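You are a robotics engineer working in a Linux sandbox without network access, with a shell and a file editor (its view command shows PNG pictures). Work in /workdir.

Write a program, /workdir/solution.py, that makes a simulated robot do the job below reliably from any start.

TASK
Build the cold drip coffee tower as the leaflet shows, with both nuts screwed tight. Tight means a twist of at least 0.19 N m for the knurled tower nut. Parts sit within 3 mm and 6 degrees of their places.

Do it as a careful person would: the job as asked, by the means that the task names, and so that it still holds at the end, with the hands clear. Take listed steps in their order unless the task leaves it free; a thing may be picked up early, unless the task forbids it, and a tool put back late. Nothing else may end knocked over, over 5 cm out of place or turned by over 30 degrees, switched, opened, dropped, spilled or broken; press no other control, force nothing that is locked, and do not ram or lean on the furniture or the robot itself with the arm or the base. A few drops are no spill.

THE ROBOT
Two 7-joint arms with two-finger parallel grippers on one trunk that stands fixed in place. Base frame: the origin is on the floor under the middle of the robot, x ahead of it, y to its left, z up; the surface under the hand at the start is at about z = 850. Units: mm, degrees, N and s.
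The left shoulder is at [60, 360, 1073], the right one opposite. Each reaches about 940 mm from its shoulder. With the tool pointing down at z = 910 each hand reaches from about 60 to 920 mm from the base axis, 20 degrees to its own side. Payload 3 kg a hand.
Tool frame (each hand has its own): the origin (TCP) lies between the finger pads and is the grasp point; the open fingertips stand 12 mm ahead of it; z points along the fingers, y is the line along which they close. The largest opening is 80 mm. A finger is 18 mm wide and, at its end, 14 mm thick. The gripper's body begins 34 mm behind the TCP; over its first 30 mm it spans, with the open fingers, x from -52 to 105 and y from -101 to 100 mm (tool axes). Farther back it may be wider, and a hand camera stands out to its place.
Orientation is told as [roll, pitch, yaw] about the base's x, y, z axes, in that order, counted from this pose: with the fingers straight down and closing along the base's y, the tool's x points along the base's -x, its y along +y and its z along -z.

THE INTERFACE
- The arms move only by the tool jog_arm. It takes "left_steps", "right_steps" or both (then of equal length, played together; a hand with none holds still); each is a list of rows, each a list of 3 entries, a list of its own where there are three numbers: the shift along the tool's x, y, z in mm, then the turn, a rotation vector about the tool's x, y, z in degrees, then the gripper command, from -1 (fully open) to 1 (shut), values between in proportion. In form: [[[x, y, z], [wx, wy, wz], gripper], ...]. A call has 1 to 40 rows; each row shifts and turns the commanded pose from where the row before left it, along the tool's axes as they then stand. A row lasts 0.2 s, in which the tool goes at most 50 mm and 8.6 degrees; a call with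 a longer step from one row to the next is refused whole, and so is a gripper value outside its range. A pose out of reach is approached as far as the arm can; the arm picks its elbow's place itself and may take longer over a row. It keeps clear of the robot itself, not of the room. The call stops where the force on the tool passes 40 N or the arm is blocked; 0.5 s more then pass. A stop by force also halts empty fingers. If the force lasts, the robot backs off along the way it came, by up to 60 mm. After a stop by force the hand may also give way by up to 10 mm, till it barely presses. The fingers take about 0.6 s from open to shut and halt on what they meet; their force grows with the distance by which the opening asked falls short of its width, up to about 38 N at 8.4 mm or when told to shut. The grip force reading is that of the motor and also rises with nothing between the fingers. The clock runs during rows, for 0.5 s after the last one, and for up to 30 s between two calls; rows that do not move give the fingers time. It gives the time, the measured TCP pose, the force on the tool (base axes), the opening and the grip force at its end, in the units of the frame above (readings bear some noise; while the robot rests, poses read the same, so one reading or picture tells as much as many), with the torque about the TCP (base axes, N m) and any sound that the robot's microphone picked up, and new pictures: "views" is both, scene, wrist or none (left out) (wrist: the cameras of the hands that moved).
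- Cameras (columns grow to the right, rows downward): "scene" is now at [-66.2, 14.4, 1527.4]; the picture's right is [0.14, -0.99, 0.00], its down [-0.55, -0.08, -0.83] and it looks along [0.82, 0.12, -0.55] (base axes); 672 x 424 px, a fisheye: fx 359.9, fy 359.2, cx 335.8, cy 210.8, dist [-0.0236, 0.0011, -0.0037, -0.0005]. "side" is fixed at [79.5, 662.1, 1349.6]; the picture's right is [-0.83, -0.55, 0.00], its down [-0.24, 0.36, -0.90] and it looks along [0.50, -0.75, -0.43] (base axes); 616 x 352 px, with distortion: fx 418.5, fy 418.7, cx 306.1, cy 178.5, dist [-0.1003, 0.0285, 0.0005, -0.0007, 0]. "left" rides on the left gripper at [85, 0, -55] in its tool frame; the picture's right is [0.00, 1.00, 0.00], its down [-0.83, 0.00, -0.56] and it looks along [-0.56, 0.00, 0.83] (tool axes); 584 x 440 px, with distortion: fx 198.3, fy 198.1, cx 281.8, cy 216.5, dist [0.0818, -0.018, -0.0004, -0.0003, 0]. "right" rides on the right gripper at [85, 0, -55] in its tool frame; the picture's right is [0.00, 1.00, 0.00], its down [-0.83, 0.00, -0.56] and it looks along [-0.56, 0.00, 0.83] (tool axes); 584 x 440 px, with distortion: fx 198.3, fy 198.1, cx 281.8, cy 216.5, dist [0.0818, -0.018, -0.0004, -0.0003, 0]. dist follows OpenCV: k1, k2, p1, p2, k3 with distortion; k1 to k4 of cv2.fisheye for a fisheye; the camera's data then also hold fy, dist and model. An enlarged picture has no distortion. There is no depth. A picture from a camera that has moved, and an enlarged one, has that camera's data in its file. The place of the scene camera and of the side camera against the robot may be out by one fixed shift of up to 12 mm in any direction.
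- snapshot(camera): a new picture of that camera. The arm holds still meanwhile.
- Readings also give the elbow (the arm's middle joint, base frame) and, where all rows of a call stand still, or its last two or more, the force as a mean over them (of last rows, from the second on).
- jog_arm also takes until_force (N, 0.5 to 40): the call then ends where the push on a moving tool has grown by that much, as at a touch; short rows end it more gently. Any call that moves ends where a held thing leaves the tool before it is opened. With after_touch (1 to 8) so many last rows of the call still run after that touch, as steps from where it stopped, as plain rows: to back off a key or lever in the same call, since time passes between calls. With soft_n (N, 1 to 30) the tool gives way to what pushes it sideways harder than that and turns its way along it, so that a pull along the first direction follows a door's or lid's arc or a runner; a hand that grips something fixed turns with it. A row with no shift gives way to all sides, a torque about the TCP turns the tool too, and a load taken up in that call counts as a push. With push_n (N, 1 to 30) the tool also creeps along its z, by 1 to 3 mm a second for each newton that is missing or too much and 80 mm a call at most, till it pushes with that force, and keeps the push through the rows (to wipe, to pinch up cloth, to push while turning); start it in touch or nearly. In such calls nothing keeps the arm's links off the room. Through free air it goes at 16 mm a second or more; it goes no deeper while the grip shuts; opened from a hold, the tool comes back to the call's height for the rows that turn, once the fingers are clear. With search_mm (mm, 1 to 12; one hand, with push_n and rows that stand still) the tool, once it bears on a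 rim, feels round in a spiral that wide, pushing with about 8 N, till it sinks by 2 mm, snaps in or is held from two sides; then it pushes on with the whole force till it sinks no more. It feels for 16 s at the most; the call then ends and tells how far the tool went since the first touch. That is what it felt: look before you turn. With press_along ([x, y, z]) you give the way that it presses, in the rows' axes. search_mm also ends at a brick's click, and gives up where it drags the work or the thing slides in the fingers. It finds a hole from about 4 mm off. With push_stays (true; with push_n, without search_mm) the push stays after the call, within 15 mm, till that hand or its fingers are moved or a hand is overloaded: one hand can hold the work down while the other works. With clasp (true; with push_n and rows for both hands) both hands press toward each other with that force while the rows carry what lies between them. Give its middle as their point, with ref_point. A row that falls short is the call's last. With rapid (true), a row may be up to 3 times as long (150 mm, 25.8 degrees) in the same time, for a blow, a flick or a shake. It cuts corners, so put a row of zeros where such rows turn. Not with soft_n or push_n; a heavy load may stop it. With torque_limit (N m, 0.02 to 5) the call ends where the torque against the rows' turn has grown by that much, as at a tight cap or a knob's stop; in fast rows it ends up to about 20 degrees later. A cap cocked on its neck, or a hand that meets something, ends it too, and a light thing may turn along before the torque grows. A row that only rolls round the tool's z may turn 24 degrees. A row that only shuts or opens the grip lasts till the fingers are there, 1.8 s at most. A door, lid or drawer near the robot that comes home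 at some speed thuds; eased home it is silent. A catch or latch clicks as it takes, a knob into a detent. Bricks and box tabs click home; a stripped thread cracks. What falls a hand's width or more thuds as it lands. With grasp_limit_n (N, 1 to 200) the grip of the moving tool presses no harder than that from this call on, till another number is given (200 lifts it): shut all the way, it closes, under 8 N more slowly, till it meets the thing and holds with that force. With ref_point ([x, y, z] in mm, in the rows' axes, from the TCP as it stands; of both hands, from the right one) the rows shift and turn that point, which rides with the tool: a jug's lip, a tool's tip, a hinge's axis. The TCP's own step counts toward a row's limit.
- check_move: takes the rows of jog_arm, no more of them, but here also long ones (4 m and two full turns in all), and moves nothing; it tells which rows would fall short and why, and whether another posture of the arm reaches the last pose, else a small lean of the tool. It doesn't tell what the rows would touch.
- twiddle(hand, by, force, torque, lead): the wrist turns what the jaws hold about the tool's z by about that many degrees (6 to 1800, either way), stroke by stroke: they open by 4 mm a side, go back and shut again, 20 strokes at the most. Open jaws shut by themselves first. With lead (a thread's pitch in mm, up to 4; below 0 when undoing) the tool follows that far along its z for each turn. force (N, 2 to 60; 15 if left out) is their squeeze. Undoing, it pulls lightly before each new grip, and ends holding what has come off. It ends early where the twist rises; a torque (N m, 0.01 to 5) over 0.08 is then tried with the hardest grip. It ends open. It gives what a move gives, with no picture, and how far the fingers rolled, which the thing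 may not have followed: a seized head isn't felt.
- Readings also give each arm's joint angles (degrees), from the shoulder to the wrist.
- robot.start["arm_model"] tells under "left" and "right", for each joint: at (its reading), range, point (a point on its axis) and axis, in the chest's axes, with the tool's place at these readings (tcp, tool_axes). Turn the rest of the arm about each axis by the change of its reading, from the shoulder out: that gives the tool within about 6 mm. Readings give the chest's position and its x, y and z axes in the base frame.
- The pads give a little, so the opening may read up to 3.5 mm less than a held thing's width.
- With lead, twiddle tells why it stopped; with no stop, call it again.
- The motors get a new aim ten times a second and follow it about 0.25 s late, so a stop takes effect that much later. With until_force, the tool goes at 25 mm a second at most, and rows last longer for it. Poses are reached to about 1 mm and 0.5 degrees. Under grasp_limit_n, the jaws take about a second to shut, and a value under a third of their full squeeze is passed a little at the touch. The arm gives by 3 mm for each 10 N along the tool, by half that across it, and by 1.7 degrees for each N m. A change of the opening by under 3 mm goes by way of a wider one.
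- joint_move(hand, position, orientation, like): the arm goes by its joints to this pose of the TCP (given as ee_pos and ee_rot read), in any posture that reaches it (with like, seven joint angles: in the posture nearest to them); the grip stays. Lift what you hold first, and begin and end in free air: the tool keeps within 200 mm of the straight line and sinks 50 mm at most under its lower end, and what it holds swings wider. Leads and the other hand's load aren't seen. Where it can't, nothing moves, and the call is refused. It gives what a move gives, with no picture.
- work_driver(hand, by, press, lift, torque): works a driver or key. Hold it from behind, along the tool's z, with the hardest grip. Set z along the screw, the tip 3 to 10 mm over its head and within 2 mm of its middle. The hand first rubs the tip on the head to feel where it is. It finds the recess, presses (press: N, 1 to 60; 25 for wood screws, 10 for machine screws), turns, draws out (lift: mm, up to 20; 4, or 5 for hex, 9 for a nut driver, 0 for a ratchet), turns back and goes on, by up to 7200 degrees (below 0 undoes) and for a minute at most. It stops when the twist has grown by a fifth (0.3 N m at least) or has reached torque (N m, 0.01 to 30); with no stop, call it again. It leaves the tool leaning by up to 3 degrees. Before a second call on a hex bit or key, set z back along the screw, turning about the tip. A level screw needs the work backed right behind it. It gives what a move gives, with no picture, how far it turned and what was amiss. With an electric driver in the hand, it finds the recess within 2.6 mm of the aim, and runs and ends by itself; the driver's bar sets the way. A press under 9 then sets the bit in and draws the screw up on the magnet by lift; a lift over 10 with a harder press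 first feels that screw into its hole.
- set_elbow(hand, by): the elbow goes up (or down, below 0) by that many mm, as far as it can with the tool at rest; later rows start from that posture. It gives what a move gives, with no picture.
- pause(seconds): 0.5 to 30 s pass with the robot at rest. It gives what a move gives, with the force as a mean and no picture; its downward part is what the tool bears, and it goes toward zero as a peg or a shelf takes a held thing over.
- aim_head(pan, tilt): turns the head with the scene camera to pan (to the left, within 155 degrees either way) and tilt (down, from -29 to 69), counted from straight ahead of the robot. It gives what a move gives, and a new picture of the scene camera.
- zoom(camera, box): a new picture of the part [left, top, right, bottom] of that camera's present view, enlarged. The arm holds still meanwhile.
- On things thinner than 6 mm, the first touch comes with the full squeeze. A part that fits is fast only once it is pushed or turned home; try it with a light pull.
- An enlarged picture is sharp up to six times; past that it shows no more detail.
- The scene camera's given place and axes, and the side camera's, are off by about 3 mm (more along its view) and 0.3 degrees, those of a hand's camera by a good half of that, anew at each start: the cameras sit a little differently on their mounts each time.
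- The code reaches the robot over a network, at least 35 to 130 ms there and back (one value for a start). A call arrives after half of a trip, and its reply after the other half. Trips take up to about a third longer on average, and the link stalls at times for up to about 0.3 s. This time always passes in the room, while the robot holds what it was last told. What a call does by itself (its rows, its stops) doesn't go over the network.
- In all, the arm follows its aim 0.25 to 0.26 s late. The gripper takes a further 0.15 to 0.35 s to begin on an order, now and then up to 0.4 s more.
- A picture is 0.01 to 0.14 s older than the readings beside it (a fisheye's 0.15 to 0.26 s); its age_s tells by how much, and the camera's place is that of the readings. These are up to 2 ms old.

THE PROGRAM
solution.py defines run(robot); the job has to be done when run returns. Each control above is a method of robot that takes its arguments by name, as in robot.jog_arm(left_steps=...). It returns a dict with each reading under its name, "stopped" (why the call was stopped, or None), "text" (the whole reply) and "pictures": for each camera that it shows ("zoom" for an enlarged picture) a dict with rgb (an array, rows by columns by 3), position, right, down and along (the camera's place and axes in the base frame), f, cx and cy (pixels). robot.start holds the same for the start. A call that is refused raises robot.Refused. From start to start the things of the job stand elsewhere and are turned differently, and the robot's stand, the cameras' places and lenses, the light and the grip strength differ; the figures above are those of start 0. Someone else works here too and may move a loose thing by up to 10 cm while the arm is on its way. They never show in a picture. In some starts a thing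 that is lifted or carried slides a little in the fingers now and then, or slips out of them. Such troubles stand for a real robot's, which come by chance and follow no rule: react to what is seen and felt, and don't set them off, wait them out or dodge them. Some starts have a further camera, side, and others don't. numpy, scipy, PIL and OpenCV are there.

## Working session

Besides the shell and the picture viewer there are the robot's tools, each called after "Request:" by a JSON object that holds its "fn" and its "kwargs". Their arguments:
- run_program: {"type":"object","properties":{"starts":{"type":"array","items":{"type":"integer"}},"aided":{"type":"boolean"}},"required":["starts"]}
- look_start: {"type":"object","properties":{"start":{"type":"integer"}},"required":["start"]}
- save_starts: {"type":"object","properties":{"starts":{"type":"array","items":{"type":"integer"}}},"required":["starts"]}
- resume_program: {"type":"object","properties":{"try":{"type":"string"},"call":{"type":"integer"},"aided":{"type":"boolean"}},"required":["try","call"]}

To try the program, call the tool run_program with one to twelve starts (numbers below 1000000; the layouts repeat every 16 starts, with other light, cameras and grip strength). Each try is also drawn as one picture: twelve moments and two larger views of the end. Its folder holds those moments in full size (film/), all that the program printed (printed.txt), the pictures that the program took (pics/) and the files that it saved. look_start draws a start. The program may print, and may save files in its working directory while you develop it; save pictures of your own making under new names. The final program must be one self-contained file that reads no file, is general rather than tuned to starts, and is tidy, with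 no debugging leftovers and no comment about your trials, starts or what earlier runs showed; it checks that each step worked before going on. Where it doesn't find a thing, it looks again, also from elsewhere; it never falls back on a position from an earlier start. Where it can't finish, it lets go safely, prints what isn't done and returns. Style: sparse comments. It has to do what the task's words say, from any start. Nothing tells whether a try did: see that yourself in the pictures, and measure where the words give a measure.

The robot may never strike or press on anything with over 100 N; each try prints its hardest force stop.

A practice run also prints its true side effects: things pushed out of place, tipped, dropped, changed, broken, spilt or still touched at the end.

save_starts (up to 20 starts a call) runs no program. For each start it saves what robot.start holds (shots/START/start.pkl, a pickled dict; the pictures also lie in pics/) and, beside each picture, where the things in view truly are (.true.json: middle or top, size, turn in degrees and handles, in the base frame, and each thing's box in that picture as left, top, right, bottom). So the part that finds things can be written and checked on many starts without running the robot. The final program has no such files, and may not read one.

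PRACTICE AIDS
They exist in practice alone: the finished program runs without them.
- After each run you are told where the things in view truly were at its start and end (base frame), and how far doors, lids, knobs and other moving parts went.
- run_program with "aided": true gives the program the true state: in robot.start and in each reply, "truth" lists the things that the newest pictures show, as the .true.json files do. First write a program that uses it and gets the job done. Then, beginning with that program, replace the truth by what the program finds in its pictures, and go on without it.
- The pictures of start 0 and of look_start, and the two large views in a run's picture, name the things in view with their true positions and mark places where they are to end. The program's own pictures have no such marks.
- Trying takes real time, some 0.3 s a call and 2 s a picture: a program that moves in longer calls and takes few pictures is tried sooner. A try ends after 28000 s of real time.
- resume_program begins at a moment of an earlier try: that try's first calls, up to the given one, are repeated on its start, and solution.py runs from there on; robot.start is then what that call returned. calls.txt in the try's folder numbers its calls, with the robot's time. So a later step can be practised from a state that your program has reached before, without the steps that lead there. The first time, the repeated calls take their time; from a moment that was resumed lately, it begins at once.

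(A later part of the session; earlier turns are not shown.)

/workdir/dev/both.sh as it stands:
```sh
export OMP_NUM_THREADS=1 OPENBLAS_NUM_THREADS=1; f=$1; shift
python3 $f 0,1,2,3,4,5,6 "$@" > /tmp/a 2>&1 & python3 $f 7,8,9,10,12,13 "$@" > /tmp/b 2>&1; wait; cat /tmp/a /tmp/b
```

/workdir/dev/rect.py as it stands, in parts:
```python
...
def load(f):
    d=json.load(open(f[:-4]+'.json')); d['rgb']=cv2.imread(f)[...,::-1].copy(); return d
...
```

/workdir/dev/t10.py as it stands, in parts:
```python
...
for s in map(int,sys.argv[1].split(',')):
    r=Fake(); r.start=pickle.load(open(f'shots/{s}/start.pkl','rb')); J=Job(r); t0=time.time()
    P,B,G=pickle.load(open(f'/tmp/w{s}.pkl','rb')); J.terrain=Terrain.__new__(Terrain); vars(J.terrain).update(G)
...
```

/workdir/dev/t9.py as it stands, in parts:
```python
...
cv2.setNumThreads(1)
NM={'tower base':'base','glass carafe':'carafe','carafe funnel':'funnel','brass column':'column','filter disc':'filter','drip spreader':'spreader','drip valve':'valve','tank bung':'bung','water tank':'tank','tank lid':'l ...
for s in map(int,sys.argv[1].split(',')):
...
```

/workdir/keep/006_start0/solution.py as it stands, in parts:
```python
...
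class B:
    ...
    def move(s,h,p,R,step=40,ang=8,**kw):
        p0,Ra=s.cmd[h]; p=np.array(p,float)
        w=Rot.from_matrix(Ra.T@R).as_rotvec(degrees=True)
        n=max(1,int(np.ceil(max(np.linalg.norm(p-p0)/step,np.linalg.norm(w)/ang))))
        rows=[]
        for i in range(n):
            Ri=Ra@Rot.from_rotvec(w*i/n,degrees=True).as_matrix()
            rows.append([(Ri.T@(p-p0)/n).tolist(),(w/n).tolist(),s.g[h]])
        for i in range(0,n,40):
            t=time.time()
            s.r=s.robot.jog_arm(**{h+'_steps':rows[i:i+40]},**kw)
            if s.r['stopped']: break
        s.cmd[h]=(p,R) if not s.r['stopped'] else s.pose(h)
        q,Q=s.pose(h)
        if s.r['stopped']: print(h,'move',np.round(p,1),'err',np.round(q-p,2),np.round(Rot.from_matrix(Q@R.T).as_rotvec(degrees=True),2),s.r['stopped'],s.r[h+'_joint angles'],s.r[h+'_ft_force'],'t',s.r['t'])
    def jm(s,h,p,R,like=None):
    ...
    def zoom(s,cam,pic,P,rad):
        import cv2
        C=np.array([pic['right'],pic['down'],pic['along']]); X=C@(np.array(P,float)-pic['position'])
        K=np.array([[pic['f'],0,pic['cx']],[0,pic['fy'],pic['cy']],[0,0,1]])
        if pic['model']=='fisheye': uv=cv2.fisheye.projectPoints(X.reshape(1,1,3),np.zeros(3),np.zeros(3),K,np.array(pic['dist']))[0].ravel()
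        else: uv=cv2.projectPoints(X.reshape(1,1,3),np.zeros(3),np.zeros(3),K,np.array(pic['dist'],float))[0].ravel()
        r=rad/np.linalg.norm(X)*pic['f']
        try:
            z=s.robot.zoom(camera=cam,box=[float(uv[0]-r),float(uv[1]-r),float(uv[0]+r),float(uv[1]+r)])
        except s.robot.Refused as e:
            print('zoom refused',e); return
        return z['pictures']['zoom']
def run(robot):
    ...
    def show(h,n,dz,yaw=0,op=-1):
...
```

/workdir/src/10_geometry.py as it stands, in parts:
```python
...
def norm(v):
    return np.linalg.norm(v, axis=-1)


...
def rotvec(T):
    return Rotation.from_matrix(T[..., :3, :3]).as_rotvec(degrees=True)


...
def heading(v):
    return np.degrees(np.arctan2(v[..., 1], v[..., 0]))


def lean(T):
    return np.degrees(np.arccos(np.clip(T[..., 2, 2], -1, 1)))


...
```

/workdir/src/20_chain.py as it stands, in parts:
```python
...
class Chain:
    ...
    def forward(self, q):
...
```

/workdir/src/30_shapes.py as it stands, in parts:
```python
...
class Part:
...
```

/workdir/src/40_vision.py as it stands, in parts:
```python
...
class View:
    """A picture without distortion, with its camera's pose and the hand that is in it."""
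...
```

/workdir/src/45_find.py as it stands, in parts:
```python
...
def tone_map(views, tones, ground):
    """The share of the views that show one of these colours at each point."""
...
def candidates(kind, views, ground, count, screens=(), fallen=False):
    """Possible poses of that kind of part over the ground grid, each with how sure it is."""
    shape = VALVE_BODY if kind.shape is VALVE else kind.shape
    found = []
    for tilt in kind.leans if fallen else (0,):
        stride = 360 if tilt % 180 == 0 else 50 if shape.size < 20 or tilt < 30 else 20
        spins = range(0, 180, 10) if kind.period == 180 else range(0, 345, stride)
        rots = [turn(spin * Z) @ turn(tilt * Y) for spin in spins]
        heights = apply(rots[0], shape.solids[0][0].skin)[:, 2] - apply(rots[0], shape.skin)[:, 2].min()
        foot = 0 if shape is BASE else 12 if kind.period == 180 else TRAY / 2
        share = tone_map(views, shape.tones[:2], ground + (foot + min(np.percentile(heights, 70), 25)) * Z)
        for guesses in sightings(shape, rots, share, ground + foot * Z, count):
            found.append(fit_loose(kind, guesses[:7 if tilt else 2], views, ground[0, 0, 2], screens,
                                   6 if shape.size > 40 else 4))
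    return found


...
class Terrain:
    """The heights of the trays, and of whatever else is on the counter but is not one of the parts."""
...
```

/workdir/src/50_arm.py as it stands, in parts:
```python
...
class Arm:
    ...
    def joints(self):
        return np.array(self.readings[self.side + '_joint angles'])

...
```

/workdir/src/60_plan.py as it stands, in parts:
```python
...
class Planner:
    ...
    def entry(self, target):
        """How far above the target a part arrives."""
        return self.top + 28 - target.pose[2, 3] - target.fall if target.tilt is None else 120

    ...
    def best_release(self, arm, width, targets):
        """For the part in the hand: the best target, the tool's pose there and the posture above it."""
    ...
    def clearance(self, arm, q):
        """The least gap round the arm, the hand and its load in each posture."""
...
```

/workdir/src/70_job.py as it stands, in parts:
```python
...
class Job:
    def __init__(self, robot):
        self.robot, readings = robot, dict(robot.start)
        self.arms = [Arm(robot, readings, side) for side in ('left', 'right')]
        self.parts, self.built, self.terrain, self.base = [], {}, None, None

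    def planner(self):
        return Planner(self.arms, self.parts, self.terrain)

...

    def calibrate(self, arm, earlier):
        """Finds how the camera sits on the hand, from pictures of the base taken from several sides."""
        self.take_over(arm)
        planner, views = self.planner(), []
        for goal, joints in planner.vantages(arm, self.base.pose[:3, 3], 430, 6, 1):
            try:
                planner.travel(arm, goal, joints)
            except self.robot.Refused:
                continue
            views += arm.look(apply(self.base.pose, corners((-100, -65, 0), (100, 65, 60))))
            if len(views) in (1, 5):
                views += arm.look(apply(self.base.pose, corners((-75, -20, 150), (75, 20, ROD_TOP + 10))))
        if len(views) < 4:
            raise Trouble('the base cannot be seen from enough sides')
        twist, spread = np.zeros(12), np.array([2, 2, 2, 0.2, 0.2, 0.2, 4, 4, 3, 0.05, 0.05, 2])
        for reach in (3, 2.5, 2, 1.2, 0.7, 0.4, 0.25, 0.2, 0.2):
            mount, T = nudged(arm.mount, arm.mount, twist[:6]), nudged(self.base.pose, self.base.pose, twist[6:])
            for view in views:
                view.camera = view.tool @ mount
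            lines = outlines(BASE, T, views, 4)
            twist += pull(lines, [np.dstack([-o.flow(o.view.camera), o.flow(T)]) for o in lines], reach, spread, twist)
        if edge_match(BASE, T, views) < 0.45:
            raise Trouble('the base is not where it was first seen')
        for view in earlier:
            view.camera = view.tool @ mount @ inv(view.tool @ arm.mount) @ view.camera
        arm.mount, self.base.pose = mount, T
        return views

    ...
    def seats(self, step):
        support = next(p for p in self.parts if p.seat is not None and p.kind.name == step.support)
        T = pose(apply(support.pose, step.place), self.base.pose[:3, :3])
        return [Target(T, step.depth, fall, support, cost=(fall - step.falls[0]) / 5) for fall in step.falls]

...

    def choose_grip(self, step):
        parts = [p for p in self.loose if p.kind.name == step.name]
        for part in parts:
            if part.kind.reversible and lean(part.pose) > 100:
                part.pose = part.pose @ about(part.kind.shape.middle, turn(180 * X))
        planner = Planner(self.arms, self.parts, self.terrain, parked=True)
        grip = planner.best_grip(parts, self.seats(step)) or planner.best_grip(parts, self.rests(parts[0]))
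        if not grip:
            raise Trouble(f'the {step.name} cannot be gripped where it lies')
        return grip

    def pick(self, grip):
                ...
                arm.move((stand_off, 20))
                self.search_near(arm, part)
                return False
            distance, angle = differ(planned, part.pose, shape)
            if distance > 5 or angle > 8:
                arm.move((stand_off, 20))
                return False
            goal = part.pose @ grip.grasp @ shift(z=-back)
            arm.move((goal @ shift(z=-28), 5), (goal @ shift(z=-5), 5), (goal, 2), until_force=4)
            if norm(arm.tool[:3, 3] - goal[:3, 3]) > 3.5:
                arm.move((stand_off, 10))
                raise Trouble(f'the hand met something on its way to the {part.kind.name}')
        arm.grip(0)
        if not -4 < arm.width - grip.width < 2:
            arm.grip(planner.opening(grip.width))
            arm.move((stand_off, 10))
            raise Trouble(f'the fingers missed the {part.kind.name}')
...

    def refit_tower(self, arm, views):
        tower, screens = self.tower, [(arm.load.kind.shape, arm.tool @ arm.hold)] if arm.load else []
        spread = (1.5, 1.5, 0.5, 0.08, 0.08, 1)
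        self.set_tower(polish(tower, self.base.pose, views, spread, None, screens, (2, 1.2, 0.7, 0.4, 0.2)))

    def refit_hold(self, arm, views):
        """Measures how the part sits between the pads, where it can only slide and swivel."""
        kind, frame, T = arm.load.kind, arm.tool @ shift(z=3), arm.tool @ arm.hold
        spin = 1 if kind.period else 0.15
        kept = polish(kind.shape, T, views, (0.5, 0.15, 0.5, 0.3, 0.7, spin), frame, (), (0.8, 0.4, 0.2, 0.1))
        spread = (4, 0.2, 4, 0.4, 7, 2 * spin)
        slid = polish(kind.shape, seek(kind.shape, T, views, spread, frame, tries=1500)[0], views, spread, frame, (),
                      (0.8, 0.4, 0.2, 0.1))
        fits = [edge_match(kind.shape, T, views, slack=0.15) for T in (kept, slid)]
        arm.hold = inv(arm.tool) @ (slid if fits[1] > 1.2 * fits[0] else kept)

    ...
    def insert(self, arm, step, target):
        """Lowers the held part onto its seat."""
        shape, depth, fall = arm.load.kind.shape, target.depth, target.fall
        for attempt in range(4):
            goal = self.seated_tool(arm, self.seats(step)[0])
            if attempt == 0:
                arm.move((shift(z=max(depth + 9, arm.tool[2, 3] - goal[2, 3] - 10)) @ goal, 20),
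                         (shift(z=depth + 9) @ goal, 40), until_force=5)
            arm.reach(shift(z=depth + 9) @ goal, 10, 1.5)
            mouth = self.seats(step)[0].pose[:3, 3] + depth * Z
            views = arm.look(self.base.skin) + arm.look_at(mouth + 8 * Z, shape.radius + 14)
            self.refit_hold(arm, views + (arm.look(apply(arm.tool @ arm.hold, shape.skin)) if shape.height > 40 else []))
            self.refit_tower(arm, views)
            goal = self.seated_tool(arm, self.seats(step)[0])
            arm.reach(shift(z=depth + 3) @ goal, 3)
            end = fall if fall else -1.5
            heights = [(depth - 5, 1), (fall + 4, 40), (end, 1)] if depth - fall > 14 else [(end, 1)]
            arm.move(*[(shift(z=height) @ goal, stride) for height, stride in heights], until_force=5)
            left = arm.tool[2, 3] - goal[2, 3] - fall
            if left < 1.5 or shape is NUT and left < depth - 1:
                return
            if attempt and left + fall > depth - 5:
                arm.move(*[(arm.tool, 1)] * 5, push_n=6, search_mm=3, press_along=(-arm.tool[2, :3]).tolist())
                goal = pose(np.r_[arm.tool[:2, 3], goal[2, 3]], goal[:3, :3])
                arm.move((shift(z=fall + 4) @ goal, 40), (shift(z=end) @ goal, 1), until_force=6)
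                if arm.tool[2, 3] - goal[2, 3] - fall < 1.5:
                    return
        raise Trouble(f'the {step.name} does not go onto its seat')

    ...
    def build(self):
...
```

View /workdir/start0/pics/000_scene.png

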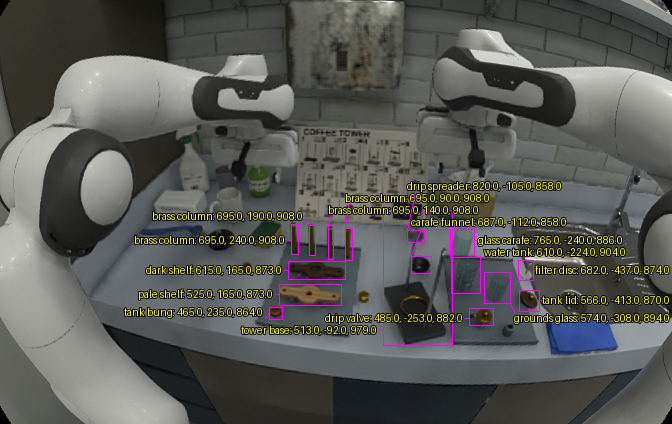

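```bash
cd /workdir; python3 - <<'E'
import re
p='src/45_find.py'; s=open(p).read()
s=s.replace("""        share = tone_map(views, shape.tones[:2], ground + (foot + min(np.percentile(heights, 70), 25)) * Z)
""","""        height = 30 if shape.tones == ['glass'] else np.percentile(heights, 70)
        share = tone_map(views, shape.tones[:2], ground + (foot + height) * Z)
""")
open(p,'w').write(s)
E
cat > dev/hook.py <<'E'

# ================================================================ DEV HOOK
import pickle, time, traceback, base64, zlib
_L = open('log.txt', 'w'); _V = []; _E = []; _S = {}; _D = dict(n=0, t=0, depth=0, truth=None, chunk=0)
np.set_printoptions(suppress=True, linewidth=200, precision=2)
def _log(*a): print(f"{_D['n']:4d} {_D['t']:6.1f}", ' ' * _D['depth'], *a, file=_L, flush=True)
def _p(T): return f"{T[:3,3].round(1)} lean {lean(T):.1f} yaw {heading(T[:3,0]):.1f}"
class _Spy:
    def __init__(s, r): s._r = r; s.start = r.start; s.Refused = r.Refused
    def __getattr__(s, name):
        def f(**kw):
            _D['n'] += 1; t0 = _D['t']
            try: r = getattr(s._r, name)(**kw)
            except s.Refused as e: _log('REFUSED', name, str(e)[:300]); raise
            _D['t'] = r.get('t', _D['t'])
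            if r.get('truth'): _D['truth'] = r['truth']
            h = kw.get('hand') or ('left' if 'left_steps' in kw else 'right')
            if name not in ('zoom', 'snapshot', 'check_move'):
                _log('.', name[:5], h[0], len(kw.get(h + '_steps', ())), {k: v for k, v in kw.items() if k in ('until_force', 'push_n', 'search_mm', 'by', 'torque_limit', 'soft_n')} or '',
                     r[h + '_ee_pos'], r[h + '_ee_rot'], 'F', r[h + '_ft_force'], 'T', r[h + '_ft_torque'], 'w', r[h + '_width'], r['stopped'] or '', r.get('sound') or '')
                if name == 'twiddle' or 'search_mm' in kw: _log('TEXT', [(k, v) for k, v in r.items() if not k.startswith(('left_', 'right_', 'chest', 'head', 'pictures', 'truth', 'text'))], r['text'][:400].replace('\n', ' | '))
            return r
        return f
def _state(j):
    return dict(parts=[(p.kind.name, {k: v for k, v in vars(p).items() if k != 'kind'}) for p in j.parts], built={STEPS.index(s): j.parts.index(p) for s, p in j.built.items() if p in j.parts},
                arms=[dict(mount=a.mount, cast=a.cast, opening=a.opening, hold=a.hold, load=j.parts.index(a.load) if a.load in j.parts else None) for a in j.arms],
                readings={k: v for k, v in j.arms[0].readings.items() if k.startswith(('left_', 'right_'))})
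def _restore(j, st, terrain):
    j.parts = [Part(KINDS[n], **d) for n, d in st['parts']]; j.base = j.parts[0]
    j.built = {STEPS[s]: j.parts[p] for s, p in st['built'].items()}
    for a, d in zip(j.arms, st['arms']): vars(a).update(d); a.load = None if d['load'] is None else j.parts[d['load']]
    j.terrain = Terrain.__new__(Terrain); vars(j.terrain).update(terrain)
def _flush():
    pickle.dump([v for v in _V[_D['chunk']:]], open(f"views{_D['chunk']:04d}.pkl", 'wb')); _V[_D['chunk']:] = [None] * (len(_V) - _D['chunk']); _D['chunk'] = len(_V)
_look = Arm.look
def _look2(a, *k, **kw):
    vs = _look(a, *k, **kw)
    for v in vs:
        v.id = len(_V); _V.append((cv2.imencode('.jpg', v.rgb, [1, 97, cv2.IMWRITE_JPEG_SAMPLING_FACTOR, 0x111111])[1], v.camera, v.f, v.centre, v.tool, v.width, v.cast, _D['truth'], _D['n'])); _log('view', v.id)
        if len(_V) - _D['chunk'] >= 120: _flush()
    return vs
Arm.look = _look2
def _wrap(cls, name, show=None):
    if not hasattr(cls, name): return
    old = getattr(cls, name)
    def new(j, *a, **k):
        args = [x.side if isinstance(x, Arm) else ('step', STEPS.index(x), x.name) if isinstance(x, Step) else ('part', j.parts.index(x) if x in j.parts else -1, x.kind.name) if isinstance(x, Part) else [getattr(v, 'id', -1) for v in x] if isinstance(x, list) else '' for x in a]
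        e = dict(name=name, n=_D['n'], args=args, v0=len(_V), before=_state(j)); _E.append(e)
        _log('>', name, f'E{len(_E) - 1}', *args); _D['depth'] += 1; c0 = time.process_time()
        try: r = old(j, *a, **k)
        except Exception as x: _log('!', name, repr(x)); raise
        finally: _D['depth'] -= 1; e.update(v1=len(_V), after=_state(j))
        _log('<', name, f'{time.process_time() - c0:.1f}s', show(j, r, e, *a) if show else r if isinstance(r, (bool, np.bool_)) else '')
        return r
    setattr(cls, name, new)
def _d(A, B): return f"d{(B[:3,3]-A[:3,3]).round(2)} r{rotvec(B @ inv(A)).round(2)}"
def _tr(p):
    NM = {'tower base': 'base', 'glass carafe': 'carafe', 'carafe funnel': 'funnel', 'brass column': 'column', 'filter disc': 'filter', 'drip spreader': 'spreader', 'drip valve': 'valve', 'tank bung': 'bung', 'water tank': 'tank', 'tank lid': 'lid'}
    c = [t for t in _D['truth'] or [] if NM.get(t['name'], t['name']) == p.kind.name]
    if not c: return ''
    t = min(c, key=lambda t: norm(p.middle - t['centre'])); return f"TRUE-EST {(t['centre'] - p.middle).round(1)} tilt {t['tilt']} yaw {t['yaw']}"
for _n in 'survey prepare search_near search_all pick carry insert screw fit_in recover put_down turn_knob find_tower pull_tower final_check'.split(): _wrap(Job, _n)
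_wrap(Job, 'calibrate', lambda j, r, e, a, *_: _d(CAMERA_MOUNT, a.mount) + ' base ' + _p(j.base.pose) + _tr(j.base))
_wrap(Job, 'choose_grip', lambda j, r, e, *_: f"{r.arm.side} part {_p(r.part.pose)} grasp {_p(r.grasp)} tool {_p(r.part.pose @ r.grasp)} q {r.joints.round()}")
_wrap(Job, 'observe', lambda j, r, e, a, p, *_: f"{r} {_d(e['before']['parts'][e['args'][1][1]][1]['pose'], p.pose)} {_p(p.pose)} {_tr(p)}")
_wrap(Job, 'refit_hold', lambda j, r, e, a, *_: f"{r} {_d(e['before']['arms'][j.arms.index(a)]['hold'], a.hold)} {_tr(Part(a.load.kind, a.tool @ a.hold))}")
_wrap(Job, 'refit_tower', lambda j, r, e, *_: f"{r} {_d(e['before']['parts'][0][1]['pose'], j.base.pose)} {_p(j.base.pose)}")
_wrap(Job, 'inspect', lambda j, r, e, a, s, p, *_: f"{r} {_p(inv(j.base.pose) @ p.pose)} {_tr(p)}")
_fl = fit_loose
def fit_loose(kind, g, views, *a, **k):
    r = _fl(kind, g, views, *a, **k)
    if len(views) < 3: _log('fit', kind.name, f'{r[0]:.2f}')
    return r
def run(robot):
    spy = _Spy(robot); R = pickle.loads(zlib.decompress(base64.b64decode(_RESUME))) if _RESUME else None
    if R: spy.start = {**R['start'], **{k: v for k, v in robot.start.items() if k != 'pictures'}}
    else: pickle.dump({**robot.start, 'pictures': {k: {**v, 'rgb': np.zeros_like(v['rgb'])} for k, v in robot.start['pictures'].items()}}, open('start.pkl', 'wb'))
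    j = Job(spy); t0 = time.time()
    if R:
        _D['n'] = R['n']; j.arms[0].readings.update({**R['state']['readings'], **robot.start}); _restore(j, R['state'], R['terrain']); j.prepare = lambda: None; pickle.dump(R['start'], open('start.pkl', 'wb'))
    try: exec(_EXTRA, globals(), dict(j=j)) if _EXTRA else j.build()
    except Exception as x: _log(traceback.format_exc()); print('EXC', repr(x)[:150])
    finally:
        _flush(); pickle.dump((_E, j.terrain and {k: v for k, v in vars(j.terrain).items() if k not in ('relief', 'clutter')}), open('episodes.pkl', 'wb'))
        print(f"built {len(j.built)} calls {_D['n']} t {_D['t']:.0f} pics {len(_V)} cpu {time.process_time():.0f} real {time.time() - t0:.0f}")
E
cat > dev/build.py <<'E'
# build.py            -> final solution.py
# build.py dev        -> with logging hook
# build.py dev RUN E  -> resume state from episode E (a fit_in) of runs/RUN ; optional 4th arg: file with code run instead of j.build()
import sys,glob,pickle,base64,zlib
s=''.join(open(f).read() for f in sorted(glob.glob('/workdir/src/*.py')))
if len(sys.argv)>1:
    R=None; X=None
    if len(sys.argv)>3:
        d='/workdir/runs/'+sys.argv[2]; E,T=pickle.load(open(d+'/episodes.pkl','rb')); e=E[int(sys.argv[3])]
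        R=base64.b64encode(zlib.compress(pickle.dumps(dict(n=e['n'],state=e['before'],terrain=T,start=pickle.load(open(d+'/start.pkl','rb')))))).decode(); print('resume at call',e['n'],e['name'],e['args'])
    if sys.argv[-1].endswith('.py'): X=open(sys.argv[-1]).read()
    s+=f'\n_RESUME = {R!r}\n_EXTRA = {X!r}\n'+open('/workdir/dev/hook.py').read()
compile(s,'solution.py','exec'); open('/workdir/solution.py','w').write(s)
E
python3 dev/build.py dev
(bash dev/both.sh dev/t9.py > /tmp/t9.out 2>&1 &) ; (for i in 1 2 3; do sleep 100; ps aux --sort=-%cpu | head -6 | cut -c1-150; done > /tmp/ps.out 2>&1 &)
```

```text
(no output)
```

Request:
{"fn": "run_program", "kwargs": {"starts": [0], "aided": true}}

```text
start 0: the program ran to its end; ended at 174 s after 111 calls; force stops 0; side effects: drip funnel is still touched; picture: runs/010_start0/film.png
truly, at the start (base frame, mm): tower base middle [513.0, -92.0, 979.0], turned 20.0 degrees; glass carafe middle [765.0, -240.0, 886.0], turned 10.0 degrees; carafe funnel middle [687.0, -112.0, 858.0], turned -34.0 degrees; brass column middle [695.0, 240.0, 908.0], turned -90.0 degrees; brass column middle [695.0, 190.0, 908.0], turned -90.0 degrees; brass column middle [695.0, 140.0, 908.0], turned -90.0 degrees; brass column middle [695.0, 90.0, 908.0], turned -90.0 degrees; dark shelf middle [615.0, 165.0, 873.0], turned -90.0 degrees; pale shelf middle [525.0, 165.0, 873.0], turned -90.0 degrees; grounds glass middle [574.0, -308.0, 894.0], turned -14.0 degrees; filter disc middle [682.0, -437.0, 874.0], turned -88.0 degrees; drip spreader middle [820.0, -105.0, 858.0], turned -83.0 degrees; drip valve middle [485.0, -253.0, 882.0], turned -180.0 degrees; tank bung middle [465.0, 235.0, 864.0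], turned 109.0 degrees; water tank middle [610.0, -224.0, 904.0], turned -45.0 degrees; tank lid middle [566.0, -413.0, 870.0], turned -123.0 degrees
truly, at the end (base frame, mm): tower base middle [513.0, -92.0, 979.0], turned 20.0 degrees; glass carafe middle [513.0, -92.0, 910.0], turned 14.0 degrees; carafe funnel middle [687.0, -112.0, 981.0], turned -34.0 degrees; brass column middle [695.0, 240.0, 908.0], turned -90.0 degrees; brass column middle [695.0, 190.0, 908.0], turned -90.0 degrees; brass column middle [695.0, 140.0, 908.0], turned -90.0 degrees; brass column middle [695.0, 90.0, 908.0], turned -90.0 degrees; dark shelf middle [615.0, 165.0, 873.0], turned -90.0 degrees; pale shelf middle [525.0, 165.0, 873.0], turned -90.0 degrees; grounds glass middle [574.0, -308.0, 894.0], turned -14.0 degrees; filter disc middle [682.0, -437.0, 874.0], turned -88.0 degrees; drip spreader middle [820.0, -105.0, 858.0], turned -83.0 degrees; drip valve middle [485.0, -253.0, 882.0], turned -180.0 degrees; tank bung middle [465.0, 235.0, 864.0], turned 109.0 degrees; water tank middle [610.0, -224.0, 904.0], turned -45.0 degrees; tank lid middle [566.0, -413.0, 870.0], turned -123.0 degrees
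EXC Trouble('there is no free way for the left arm')
built 1 calls 111 t 174 pics 58 cpu 40 real 229
```

```bash
cd /workdir; cat /tmp/ps.out /tmp/t9.out; ls runs/010_start0; grep -v " view " runs/010_start0/log.txt | cut -c1-210
```

```text
USER       PID %CPU %MEM    VSZ   RSS TTY      STAT START   TIME COMMAND
USER       PID %CPU %MEM    VSZ   RSS TTY      STAT START   TIME COMMAND
root         1  0.4  0.3  66548 14196 ?        S<Ll 12:49   0:16 /process_api --firecracker-init --addr 0.0.0.0:2024 --max-ws-buffer-size 32768 --bloc
root       466  0.3  0.0      0     0 ?        I    12:50   0:12 [kdamond.0]
USER       PID %CPU %MEM    VSZ   RSS TTY      STAT START   TIME COMMAND
root         1  0.4  0.3  67240 15016 ?        S<Ll 12:49   0:16 /process_api --firecracker-init --addr 0.0.0.0:2024 --max-ws-buffer-size 32768 --bloc
root       466  0.3  0.0      0     0 ?        I    12:50   0:12 [kdamond.0]
root      1009  0.0  0.0      0     0 ?        I    12:56   0:01 [kworker/1:1-events_power_efficient]
root       500  0.0  0.0   1392  1044 ?        S    12:50   0:01 line_io_tools/binary_backend --uid 1000 --gid 1000 --startup-timeout 60 --env {"AWS_C
0 18 18s 3s ['lid 3.0 13/17'] [('n', 609, 357, 858, 0), ('n', 550, 31, 858, 0), ('h', 458, -326, 870, 0)]
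1 18 20s 3s ['valve 1.6 3/0', 'lid 1.3 16/19'] [('n', 362, 143, 858, 0), ('n', 491, 50, 858, 0), ('h', 408, -276, 870, 0)]
2 17 34s 3s ['MISSING tank'] [('n', 496, -19, 858, 0), ('n', 562, 12, 858, 0), ('h', 508, -275, 870, 0)]
3 18 22s 3s ['valve 2.5 27/29'] [('n', 460, -33, 858, 0), ('n', 673, 58, 866, 0), ('h', 508, -325, 870, 0)]
4 18 15s 3s ['dark shelf 2.5 0/0', 'bung 2.4 0/0'] [('n', 382, 117, 858, 0), ('n', 719, 221, 858, 0), ('h', 408, -225, 870, 0)]
5 18 25s 3s ['pale shelf 1.7 3/0'] [('n', 324, -58, 858, 0), ('n', 436, 307, 859, 0), ('h', 358, -375, 870, 0)]
6 18 28s 3s ['filter 2.5 0/0'] [('n', 672, 388, 859, 0), ('n', 489, 40, 859, 0), ('h', 507, -275, 870, 0)]
7 18 19s 3s ['bung 2.4 0/0'] [('n', 402, 201, 859, 0), ('n', 589, 148, 863, 28), ('h', 458, -225, 870, 0)]
8 18 30s 3s [] [('n', 519, 72, 858, 0), ('n', 687, 385, 863, 18), ('h', 508, -225, 870, 0)]
9 18 34s 2s ['grounds glass 6.1 5/0'] [('n', 501, 66, 859, 0), ('h', 508, -275, 870, 0), ('n', 539, 331, 864, 35)]
10 18 22s 3s [] [('n', 573, 458, 860, 0), ('h', 508, -225, 870, 0), ('n', 872, 326, 858, 0)]
12 18 24s 6s [] [('n', 398, 277, 859, 0), ('n', 787, 176, 859, 0), ('h', 446, -269, 870, 0)]
13 18 23s 2s ['lid 2.3 16/19'] [('n', 515, 442, 859, 0), ('n', 555, 153, 867, 0), ('h', 409, -226, 870, 0)]
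calls.txt
episodes.pkl
film
film.png
log.txt
pics
printed.txt
solution.py
start.pkl
views0000.pkl
   0    0.0  > prepare E0
   1    2.2   . jog_a l 8  [628.9, 299.3, 1240.3] [0.0, 0.0, 0.0] F [-0.1, 0.6, -0.3] T [0.01, 0.02, 0.01] w 80.1  
   2    3.7   . jog_a r 4  [592.8, -149.5, 1238.7] [0.0, 0.0, 0.0] F [-0.1, 0.5, -0.1] T [-0.03, 0.03, -0.01] w 80.1  
   2    3.7   > survey E1 left
   3    5.7    . joint r 0  [359.5, -480.0, 1289.6] [-0.1, 0.0, 0.1] F [-0.8, 0.2, -0.9] T [0.0, -0.01, 0.04] w 80.1  
   4    7.7    . joint l 0  [439.9, 400.4, 1250.2] [0.0, -0.1, 0.0] F [0.1, -0.1, -0.4] T [-0.03, 0.03, 0.02] w 80.1  
   9   10.8    . joint l 0  [439.9, 79.7, 1249.9] [0.1, 0.0, 0.0] F [-0.2, 0.0, 0.1] T [0.01, 0.02, 0.03] w 80.1  
  16   13.8    . joint l 0  [639.9, 230.2, 1215.2] [0.1, 4.3, -0.1] F [0.3, 0.5, -0.9] T [0.03, -0.01, -0.01] w 80.1  
  22   13.8   < survey 1.9s 
  22   13.8   > survey E2 right
  23   17.3    . joint l 0  [359.7, 480.4, 1289.8] [0.0, -0.2, 0.1] F [0.0, 0.2, -0.8] T [0.03, 0.01, 0.02] w 80.1  
  24   19.4    . joint r 0  [440.1, -399.9, 1250.1] [-0.2, 0.1, 0.2] F [-0.6, -0.1, 0.5] T [-0.04, -0.03, -0.01] w 80.1  
  29   23.2    . joint r 0  [439.8, -80.5, 1250.1] [-0.1, 0.1, 0.0] F [-0.4, 0.2, 0.1] T [0.03, -0.02, -0.02] w 80.1  
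  36   27.0    . joint r 0  [639.2, -229.2, 1215.2] [0.1, 3.9, 0.1] F [0.4, 0.4, 0.2] T [0.02, 0.01, -0.01] w 80.1  
  42   27.0   < survey 1.9s 
  42   27.0   > calibrate E3 right [-1, -1, -1]
  43   37.8    . joint r 0  [480.5, 97.5, 1224.9] [15.7, -12.0, -116.2] F [-0.2, 0.1, 0.2] T [0.0, 0.02, 0.05] w 80.1  
  46   39.9    . joint r 0  [496.6, -97.7, 1216.3] [4.2, -1.2, -155.4] F [0.2, -0.5, 0.3] T [0.03, 0.02, 0.02] w 80.1  
  47   41.9    . joint r 0  [452.9, -310.2, 1208.2] [-31.2, 2.0, 148.3] F [-0.6, 0.0, -0.8] T [0.0, 0.03, 0.0] w 80.1  
  49   45.2    . joint r 0  [477.1, 50.4, 1187.5] [9.1, 31.9, 125.3] F [0.1, 0.6, 0.9] T [-0.01, -0.03, -0.02] w 80.1  
  51   47.3    . joint r 0  [554.7, -148.0, 1212.5] [11.5, 8.9, 44.4] F [0.1, 0.6, -0.4] T [0.02, 0.0, 0.02] w 80.1  
  54   49.5    . joint r 0  [559.8, -361.1, 1172.5] [35.4, 35.6, -18.2] F [0.8, -0.3, 0.4] T [0.0, 0.02, 0.03] w 80.1  
  56   52.0    . joint r 0  [489.0, -66.9, 1217.4] [-1.3, 4.3, -40.3] F [-0.7, 0.7, 0.2] T [-0.04, -0.02, -0.01] w 80.1  
  57   52.0   < calibrate 0.7s d[-0.55  0.28 -3.18] r[0.11 0.15 0.19] base [512.5 -92.1 851.5] lean 0.0 yaw 19.6TRUE-EST [ 0.5  0.2 -1. ] tilt 0 yaw 20.0
  57   52.0   > calibrate E4 left [-1, -1, -1]
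  58   55.7    . joint r 0  [360.2, -479.7, 1290.6] [-0.1, -0.1, 0.2] F [-1.0, 0.2, 0.3] T [0.0, 0.04, -0.01] w 80.1  
  59   60.6    . joint l 0  [452.6, 157.7, 1182.8] [37.5, 23.9, 179.9] F [-0.2, 0.1, -0.7] T [-0.04, -0.01, -0.01] w 80.1  
  62   65.8    . joint l 0  [360.4, 480.0, 1290.2] [0.0, 0.0, 0.1] F [-0.7, 0.0, -1.1] T [0.0, -0.01, -0.01] w 80.1  
  63   69.3    . joint l 0  [454.5, -162.3, 1205.9] [-14.5, 13.0, 153.4] F [-0.4, 0.5, -0.2] T [-0.02, -0.01, 0.0] w 80.1  
  65   72.0    . joint l 0  [482.3, -51.2, 1213.9] [7.2, 6.0, -117.0] F [-0.7, -0.3, -0.4] T [-0.02, 0.01, 0.0] w 80.1  
  67   74.2    . joint l 0  [556.8, 109.8, 1216.3] [-24.3, -6.1, -47.4] F [-0.5, -0.2, -0.1] T [0.02, 0.0, 0.01] w 80.1  
  70   77.3    . joint l 0  [479.7, -91.4, 1215.9] [0.2, 4.3, 0.0] F [-0.5, -0.4, 1.0] T [0.0, 0.02, 0.02] w 80.1  
  72   80.2    . joint l 0  [359.7, 480.3, 1289.8] [0.0, 0.0, 0.1] F [-0.4, -0.2, 0.2] T [0.01, -0.03, 0.03] w 80.1  
  73   80.2    REFUSED joint_move it found no way there; nothing moved
  73   80.2   < calibrate 0.8s d[-2.17  1.35  0.73] r[-0.11 -0.17 -0.04] base [512.3 -91.6 851.7] lean 0.0 yaw 19.5TRUE-EST [ 0.8 -0.3 -1.2] tilt 0 yaw 20.0
  73   80.2  < prepare 26.6s 
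  73   80.2  > fit_in E5 ('step', 0, 'carafe')
  73   80.2   > choose_grip E6 ('step', 0, 'carafe')
  73   80.2   < choose_grip 6.6s right part [ 763.8 -239.7  850.9] lean 0.1 yaw -0.0 grasp [ 0.5 -2.  68.1] lean 135.0 yaw -75.0 tool [ 764.4 -241.8  919. ] lean 135.0 yaw -75.1 q [ -11.   49.    9.   64.   36.
  73   80.2   > pick E7 
  74  107.7    . joint r 0  [615.8, -413.1, 1201.4] [15.3, -13.2, 54.9] F [0.6, -0.2, 0.0] T [0.04, -0.02, 0.03] w 80.1  
  75  109.8    . joint r 0  [779.2, -296.3, 975.6] [0.0, -45.1, 105.1] F [-0.4, -1.1, -0.1] T [0.03, 0.02, -0.02] w 80.1  
  75  109.8    > observe E8 right ('part', 16, 'carafe') []
  76  109.8     fit carafe 0.97
  76  109.8    < observe 0.1s True d[1.5  0.64 0.57] r[-0.03 -0.11 -0.  ] [ 765.3 -239.1  851.5] lean 0.0 yaw -0.0 TRUE-EST [-0.3 -0.9 -1.5] tilt 0 yaw 10.0
  77  113.1    . jog_a r 12 {'until_force': 4} [772.2, -266.2, 944.7] [0.2, -45.1, 104.8] F [-0.3, -0.3, -0.2] T [0.05, -0.01, -0.07] w 73.2  
  77  113.1    > observe E9 right ('part', 16, 'carafe') [47]
  78  113.1     fit carafe 0.96
  78  113.1    < observe 0.1s True d[-0.11  0.3  -0.66] r[0.03 0.   0.  ] [ 765.2 -238.8  850.8] lean 0.0 yaw -0.0 TRUE-EST [-0.2 -1.2 -0.8] tilt 0 yaw 10.0
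  79  116.0    . jog_a r 10 {'until_force': 4} [766.4, -240.8, 918.3] [0.2, -45.0, 104.8] F [0.1, 0.0, 0.6] T [-0.04, 0.02, 0.0] w 73.2  
  80  117.7    . jog_a r 1  [765.8, -240.8, 919.6] [-0.1, -45.0, 105.0] F [0.4, 0.6, 0.6] T [-0.01, -0.1, -0.01] w 57.3  
  81  120.2    . jog_a r 9  [765.5, -239.5, 1043.6] [0.1, -45.0, 104.8] F [-0.2, -0.4, -1.4] T [-0.04, -0.01, 0.0] w 57.3  
  81  120.2   < pick 0.3s True
  81  120.2   > carry E10 right ('step', 0, 'carafe') 
  82  122.7    . joint r 0  [512.5, -93.6, 1259.2] [-0.3, -44.8, 109.7] F [0.1, -0.2, -1.1] T [-0.01, 0.04, 0.01] w 57.3  
  83  123.7    . joint r 0  [512.5, -93.6, 1205.7] [-0.3, -44.8, 109.7] F [0.5, -1.0, -0.7] T [0.0, -0.02, 0.01] w 57.3  
  84  123.7    > refit_hold E11 right [49]
  84  123.7    < refit_hold 0.1s None d[ 0.01  0.07 -0.64] r[-0.12 -0.15  0.03] TRUE-EST [-0.1  0.2 -1.3] tilt 0 yaw 14.0
  85  123.7    > refit_tower E12 right [50]
  85  123.7    < refit_tower 0.0s None d[ 0.5  -1.1  -0.42] r[-0.    0.    0.06] [512.8 -92.7 851.3] lean 0.0 yaw 19.6
  85  123.7   < carry 0.3s 
  85  123.7   > insert E13 right ('step', 0, 'carafe') 
  86  134.5    . jog_a r 7 {'until_force': 5} [513.7, -91.9, 959.0] [-0.3, -44.8, 109.7] F [0.3, -0.4, 0.1] T [0.01, 0.0, 0.03] w 57.3  
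  87  135.4    . jog_a r 1  [512.3, -94.4, 960.3] [0.4, -44.9, 109.2] F [0.6, -0.4, -0.9] T [-0.02, -0.01, -0.01] w 57.3  
  88  136.2    . jog_a r 1  [513.4, -94.6, 960.0] [-0.4, -45.3, 109.8] F [0.4, 0.9, -1.0] T [0.02, 0.0, 0.0] w 57.3  
  91  136.2    > refit_hold E14 right [51, 52, 53]
  91  136.2    < refit_hold 0.2s None d[ 0.15  0.16 -0.27] r[-0.22  0.01  0.05] TRUE-EST [-0.   0.2 -1.7] tilt 0 yaw 14.0
  91  136.2    > refit_tower E15 right [51, 52]
  91  136.2    < refit_tower 0.0s None d[0.03 0.23 0.31] r[-0.01  0.   -0.03] [512.8 -92.5 851.6] lean 0.0 yaw 19.5
  92  138.0    . jog_a r 3  [513.0, -93.8, 953.3] [-0.3, -44.8, 109.7] F [-0.2, 0.0, -1.0] T [0.01, 0.01, 0.0] w 57.3  
  93  138.9    . jog_a r 1  [512.7, -93.5, 954.2] [-1.0, -44.7, 110.2] F [0.4, 0.4, -0.2] T [0.04, -0.01, -0.02] w 57.3  
  94  139.7    . jog_a r 1  [512.8, -93.5, 953.8] [-0.3, -44.8, 109.7] F [-1.0, -0.1, -1.5] T [-0.02, -0.03, -0.01] w 57.3  
  95  140.6    . jog_a r 1  [513.0, -94.4, 953.9] [-0.3, -44.8, 109.7] F [-0.6, -0.5, -1.7] T [-0.01, -0.02, 0.02] w 57.3  
  96  143.8    . jog_a r 13 {'until_force': 5} [513.0, -93.4, 943.5] [-0.5, -44.9, 109.9] F [-0.9, 0.8, 2.6] T [0.09, -0.06, 0.02] w 57.3  
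  96  143.8   < insert 0.3s 
  97  145.4   . jog_a r 1  [512.9, -93.1, 942.4] [-0.5, -44.9, 109.9] F [-0.2, 1.0, 0.8] T [0.01, -0.01, -0.01] w 67.2  
  98  147.0   . jog_a r 5  [513.1, -94.0, 976.7] [-0.5, -44.9, 109.9] F [0.4, 0.0, 0.1] T [-0.02, 0.01, 0.0] w 67.2  
  98  147.0   > inspect E16 right ('step', 0, 'carafe') ('part', 16, 'carafe')
 100  147.0    > refit_tower E17 right [54, 55]
 100  147.0    < refit_tower 0.1s None d[ 0.38  0.23 -0.17] r[ 0.   -0.    0.07] [513.2 -92.2 851.4] lean 0.0 yaw 19.6
 100  147.0   < inspect 0.1s True [-0.   0.3 23.3] lean 0.1 yaw -0.0 TRUE-EST [-0.   0.  -0.7] tilt 0 yaw 14.0
 101  150.6   . jog_a r 13  [513.2, -93.8, 1205.6] [-0.5, -44.8, 109.9] F [0.1, -0.4, 0.3] T [0.03, 0.02, -0.02] w 67.2  
 101  150.6  < fit_in 7.5s True
 101  150.6  > fit_in E18 ('step', 1, 'funnel')
 101  150.6   > choose_grip E19 ('step', 1, 'funnel')
 101  150.6   < choose_grip 4.6s left part [ 685.7 -112.2  851.7] lean 0.1 yaw -0.2 grasp [ 1.1  1.8 21.1] lean 135.0 yaw -120.0 tool [ 686.8 -110.3  872.8] lean 135.0 yaw -120.1 q [ 32.  61. -18.  51.  61.  85
 101  150.6   > pick E20 
 102  158.0    . joint r 0  [359.9, -479.9, 1290.2] [-0.1, -0.1, -0.1] F [-0.2, 0.2, 0.1] T [-0.02, -0.02, 0.02] w 67.2  
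 103  160.1    . joint l 0  [572.2, 309.7, 1321.1] [-23.1, 18.2, 28.6] F [-0.3, -0.2, 0.1] T [0.04, 0.04, 0.0] w 80.1  
 104  162.1    . joint l 0  [639.7, -12.9, 1258.9] [0.2, 45.1, 59.7] F [0.2, -0.5, -1.1] T [-0.02, 0.0, 0.04] w 80.1  
 105  163.7    . joint l 0  [715.3, -61.0, 929.8] [0.0, 45.2, 59.6] F [-0.1, -0.4, -0.8] T [-0.03, 0.02, 0.01] w 80.1  
 105  163.7    > observe E21 left ('part', 2, 'funnel') []
 106  163.7     fit funnel 1.22
 106  163.7    < observe 0.1s True d[1.05 1.55 1.66] r[-3.63  6.71  0.16] [ 686.7 -110.6  853.3] lean 7.7 yaw -0.2 TRUE-EST [-0.7 -1.9 -3.3] tilt 0 yaw -34.0
 107  167.0    . jog_a l 12 {'until_force': 4} [706.3, -84.3, 896.4] [6.5, 51.1, 64.9] F [0.2, 0.1, -0.2] T [0.0, -0.01, 0.05] w 73.8  
 107  167.0    > observe E22 left ('part', 2, 'funnel') [56]
 108  167.0     fit funnel 1.28
 108  167.0    < observe 0.2s True d[ 0.85 -0.36 -1.65] r[ 3.63 -6.77  0.27] [ 687.6 -111.   851.7] lean 0.0 yaw 0.3 TRUE-EST [-0.6 -1.  -1.7] tilt 0 yaw -34.0
 109  170.2    . jog_a l 11 {'until_force': 4} [688.6, -108.6, 873.0] [0.0, 45.0, 60.3] F [-0.1, 0.3, 0.2] T [-0.02, 0.01, 0.0] w 73.8  
 110  171.9    . jog_a l 1  [688.6, -108.5, 872.8] [0.0, 45.0, 60.3] F [-0.7, -0.7, 0.6] T [0.02, -0.01, -0.01] w 57.7  
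 111  174.3    . jog_a l 9  [688.8, -109.1, 995.5] [0.1, 45.0, 60.3] F [0.9, -0.6, 0.1] T [0.0, 0.01, 0.01] w 57.7  
 111  174.3   < pick 0.4s True
 111  174.3   > carry E23 left ('step', 1, 'funnel') 
 111  174.3    ! carry Trouble('there is no free way for the left arm')
 111  174.3   ! fit_in Trouble('there is no free way for the left arm')
 111  174.3  Traceback (most recent call last):
  File "solution.py", line 1658, in run
    try: exec(_EXTRA, globals(), dict(j=j)) if _EXTRA else j.build()
                                                           ~~~~~~~^^
  File "solution.py", line 1565, in build
    elif self.fit_in(step):
         ~~~~~~~~~~~^^^^^^
  File "solution.py", line 1627, in new
    try: r = old(j, *a, **k)
             ~~~^^^^^^^^^^^^
  File "solution.py", line 1541, in fit_in
    target, tool = self.carry(arm, step, grip.width)
                   ~~~~~~~~~~^^^^^^^^^^^^^^^^^^^^^^^
  File "solution.py", line 1627, in new
    try: r = old(j, *a, **k)
             ~~~^^^^^^^^^^^^
  File "solution.py", line 1466, in carry
    planner.travel(arm, shift(z=planner.entry(target)) @ tool, joints)
    ~~~~~~~~~~~~~~^^^^^^^^^^^^^^^^^^^^^^^^^^^^^^^^^^^^^^^^^^^^^^^^^^^^
  File "solution.py", line 1191, in travel
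    route = self.route(arm, joints)
  File "solution.py", line 1187, in route
    raise Trouble(f'there is no free way for the {arm.side} arm')
<run_path>.Trouble: there is no free way for the left arm
```

```bash
cd /workdir; free -m; cat >> dev/off.py <<'E'
class Fake:
    class Refused(Exception): pass
class Rec:
    def __init__(s,run):
        s.d=d=glob.glob(f'/workdir/runs/{run}')[0]; s.E,s.T=pickle.load(open(d+'/episodes.pkl','rb')); s.start=pickle.load(open(d+'/start.pkl','rb'))
        s.V=[v for f in sorted(glob.glob(d+'/views*.pkl')) for v in pickle.load(open(f,'rb'))]
    def view(s,i): v=s.V[i]; w=View(cv2.imdecode(v[0],1),*v[1:7]); w.truth=v[7]; w.id=i; return w
    def views(s,e): e=s.E[e]; return [s.view(i) for i in [i for a in e['args'] if isinstance(a,list) for i in a]+list(range(e['v0'],e['v1']))]
    def job(s,e,when='before'):
        r=Fake(); r.start=s.start; j=Job(r); st=s.E[e][when]; j.arms[0].readings.update(st['readings'])
        j.parts=[Part(KINDS[n],**d) for n,d in st['parts']]; j.base=j.parts[0] if j.parts else None
        j.built={STEPS[k]:j.parts[p] for k,p in st['built'].items()}
        for a,d in zip(j.arms,st['arms']): vars(a).update(d); a.load=None if d['load'] is None else j.parts[d['load']]
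        if s.T: j.terrain=Terrain.__new__(Terrain); vars(j.terrain).update(s.T)
        return j
def setq(arm,q):
    T=arm.chain.forward(q[None])[0][0]; arm.readings.update({arm.side+'_joint angles':q,arm.side+'_ee_pos':T[:3,3],arm.side+'_ee_rot':Rotation.from_matrix((T@DOWN)[:3,:3]).as_euler('xyz',True)})
E
cat > /tmp/x.py <<'E'
exec(open('/workdir/dev/off.py').read())
R=Rec('010*'); j=R.job(23); a=j.arms[0]; pl=j.planner(); st=STEPS[1]
tg,tool,q=pl.best_release(a,58.8,j.seats(st))
print(a.joints,q,tool[:3,3],pl.entry(tg),pl.top)
Q=np.linspace(a.joints,q,12); print(pl.clearance(a,Q)); print(a.chain.forward(Q)[0][:,:3,3])
print(a.chain.low,a.chain.high)
E
python3 /tmp/x.py
```

```text
               total        used        free      shared  buff/cache   available
Mem:            3984         343        3179          13         683        3641
Swap:              0           0           0
[ 34.5  54.6 -15.3  53.1  57.7  84.   72.9] [ -45.43   42.06   95.97  121.59  -45.59   25.78 -179.1 ] [512.14 -89.58 961.84] 195.96223503652323 1108.69047359377
[ 31.66  30.76 -18.36 -18.02 -25.14 -17.8    5.37  -5.61   9.05 -11.29   0.67  34.02]
[[ 688.33 -109.52  995.59]
 [ 698.74  -69.11  950.74]
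 [ 696.89  -40.38  917.05]
 [ 687.97  -23.24  896.67]
 [ 675.96  -16.36  890.59]
 [ 663.19  -17.74  898.86]
 [ 650.2   -25.2   920.87]
 [ 635.92  -36.61  955.33]
 [ 617.96  -50.1  1000.11]
 [ 593.23  -64.15 1051.98]
 [ 558.69  -77.6  1106.44]
 [ 512.14  -89.58 1157.8 ]]
[-164.  -99. -164.    6. -164.  -33. -209.] [164.  99. 164. 174. 164. 179. 119.]
```

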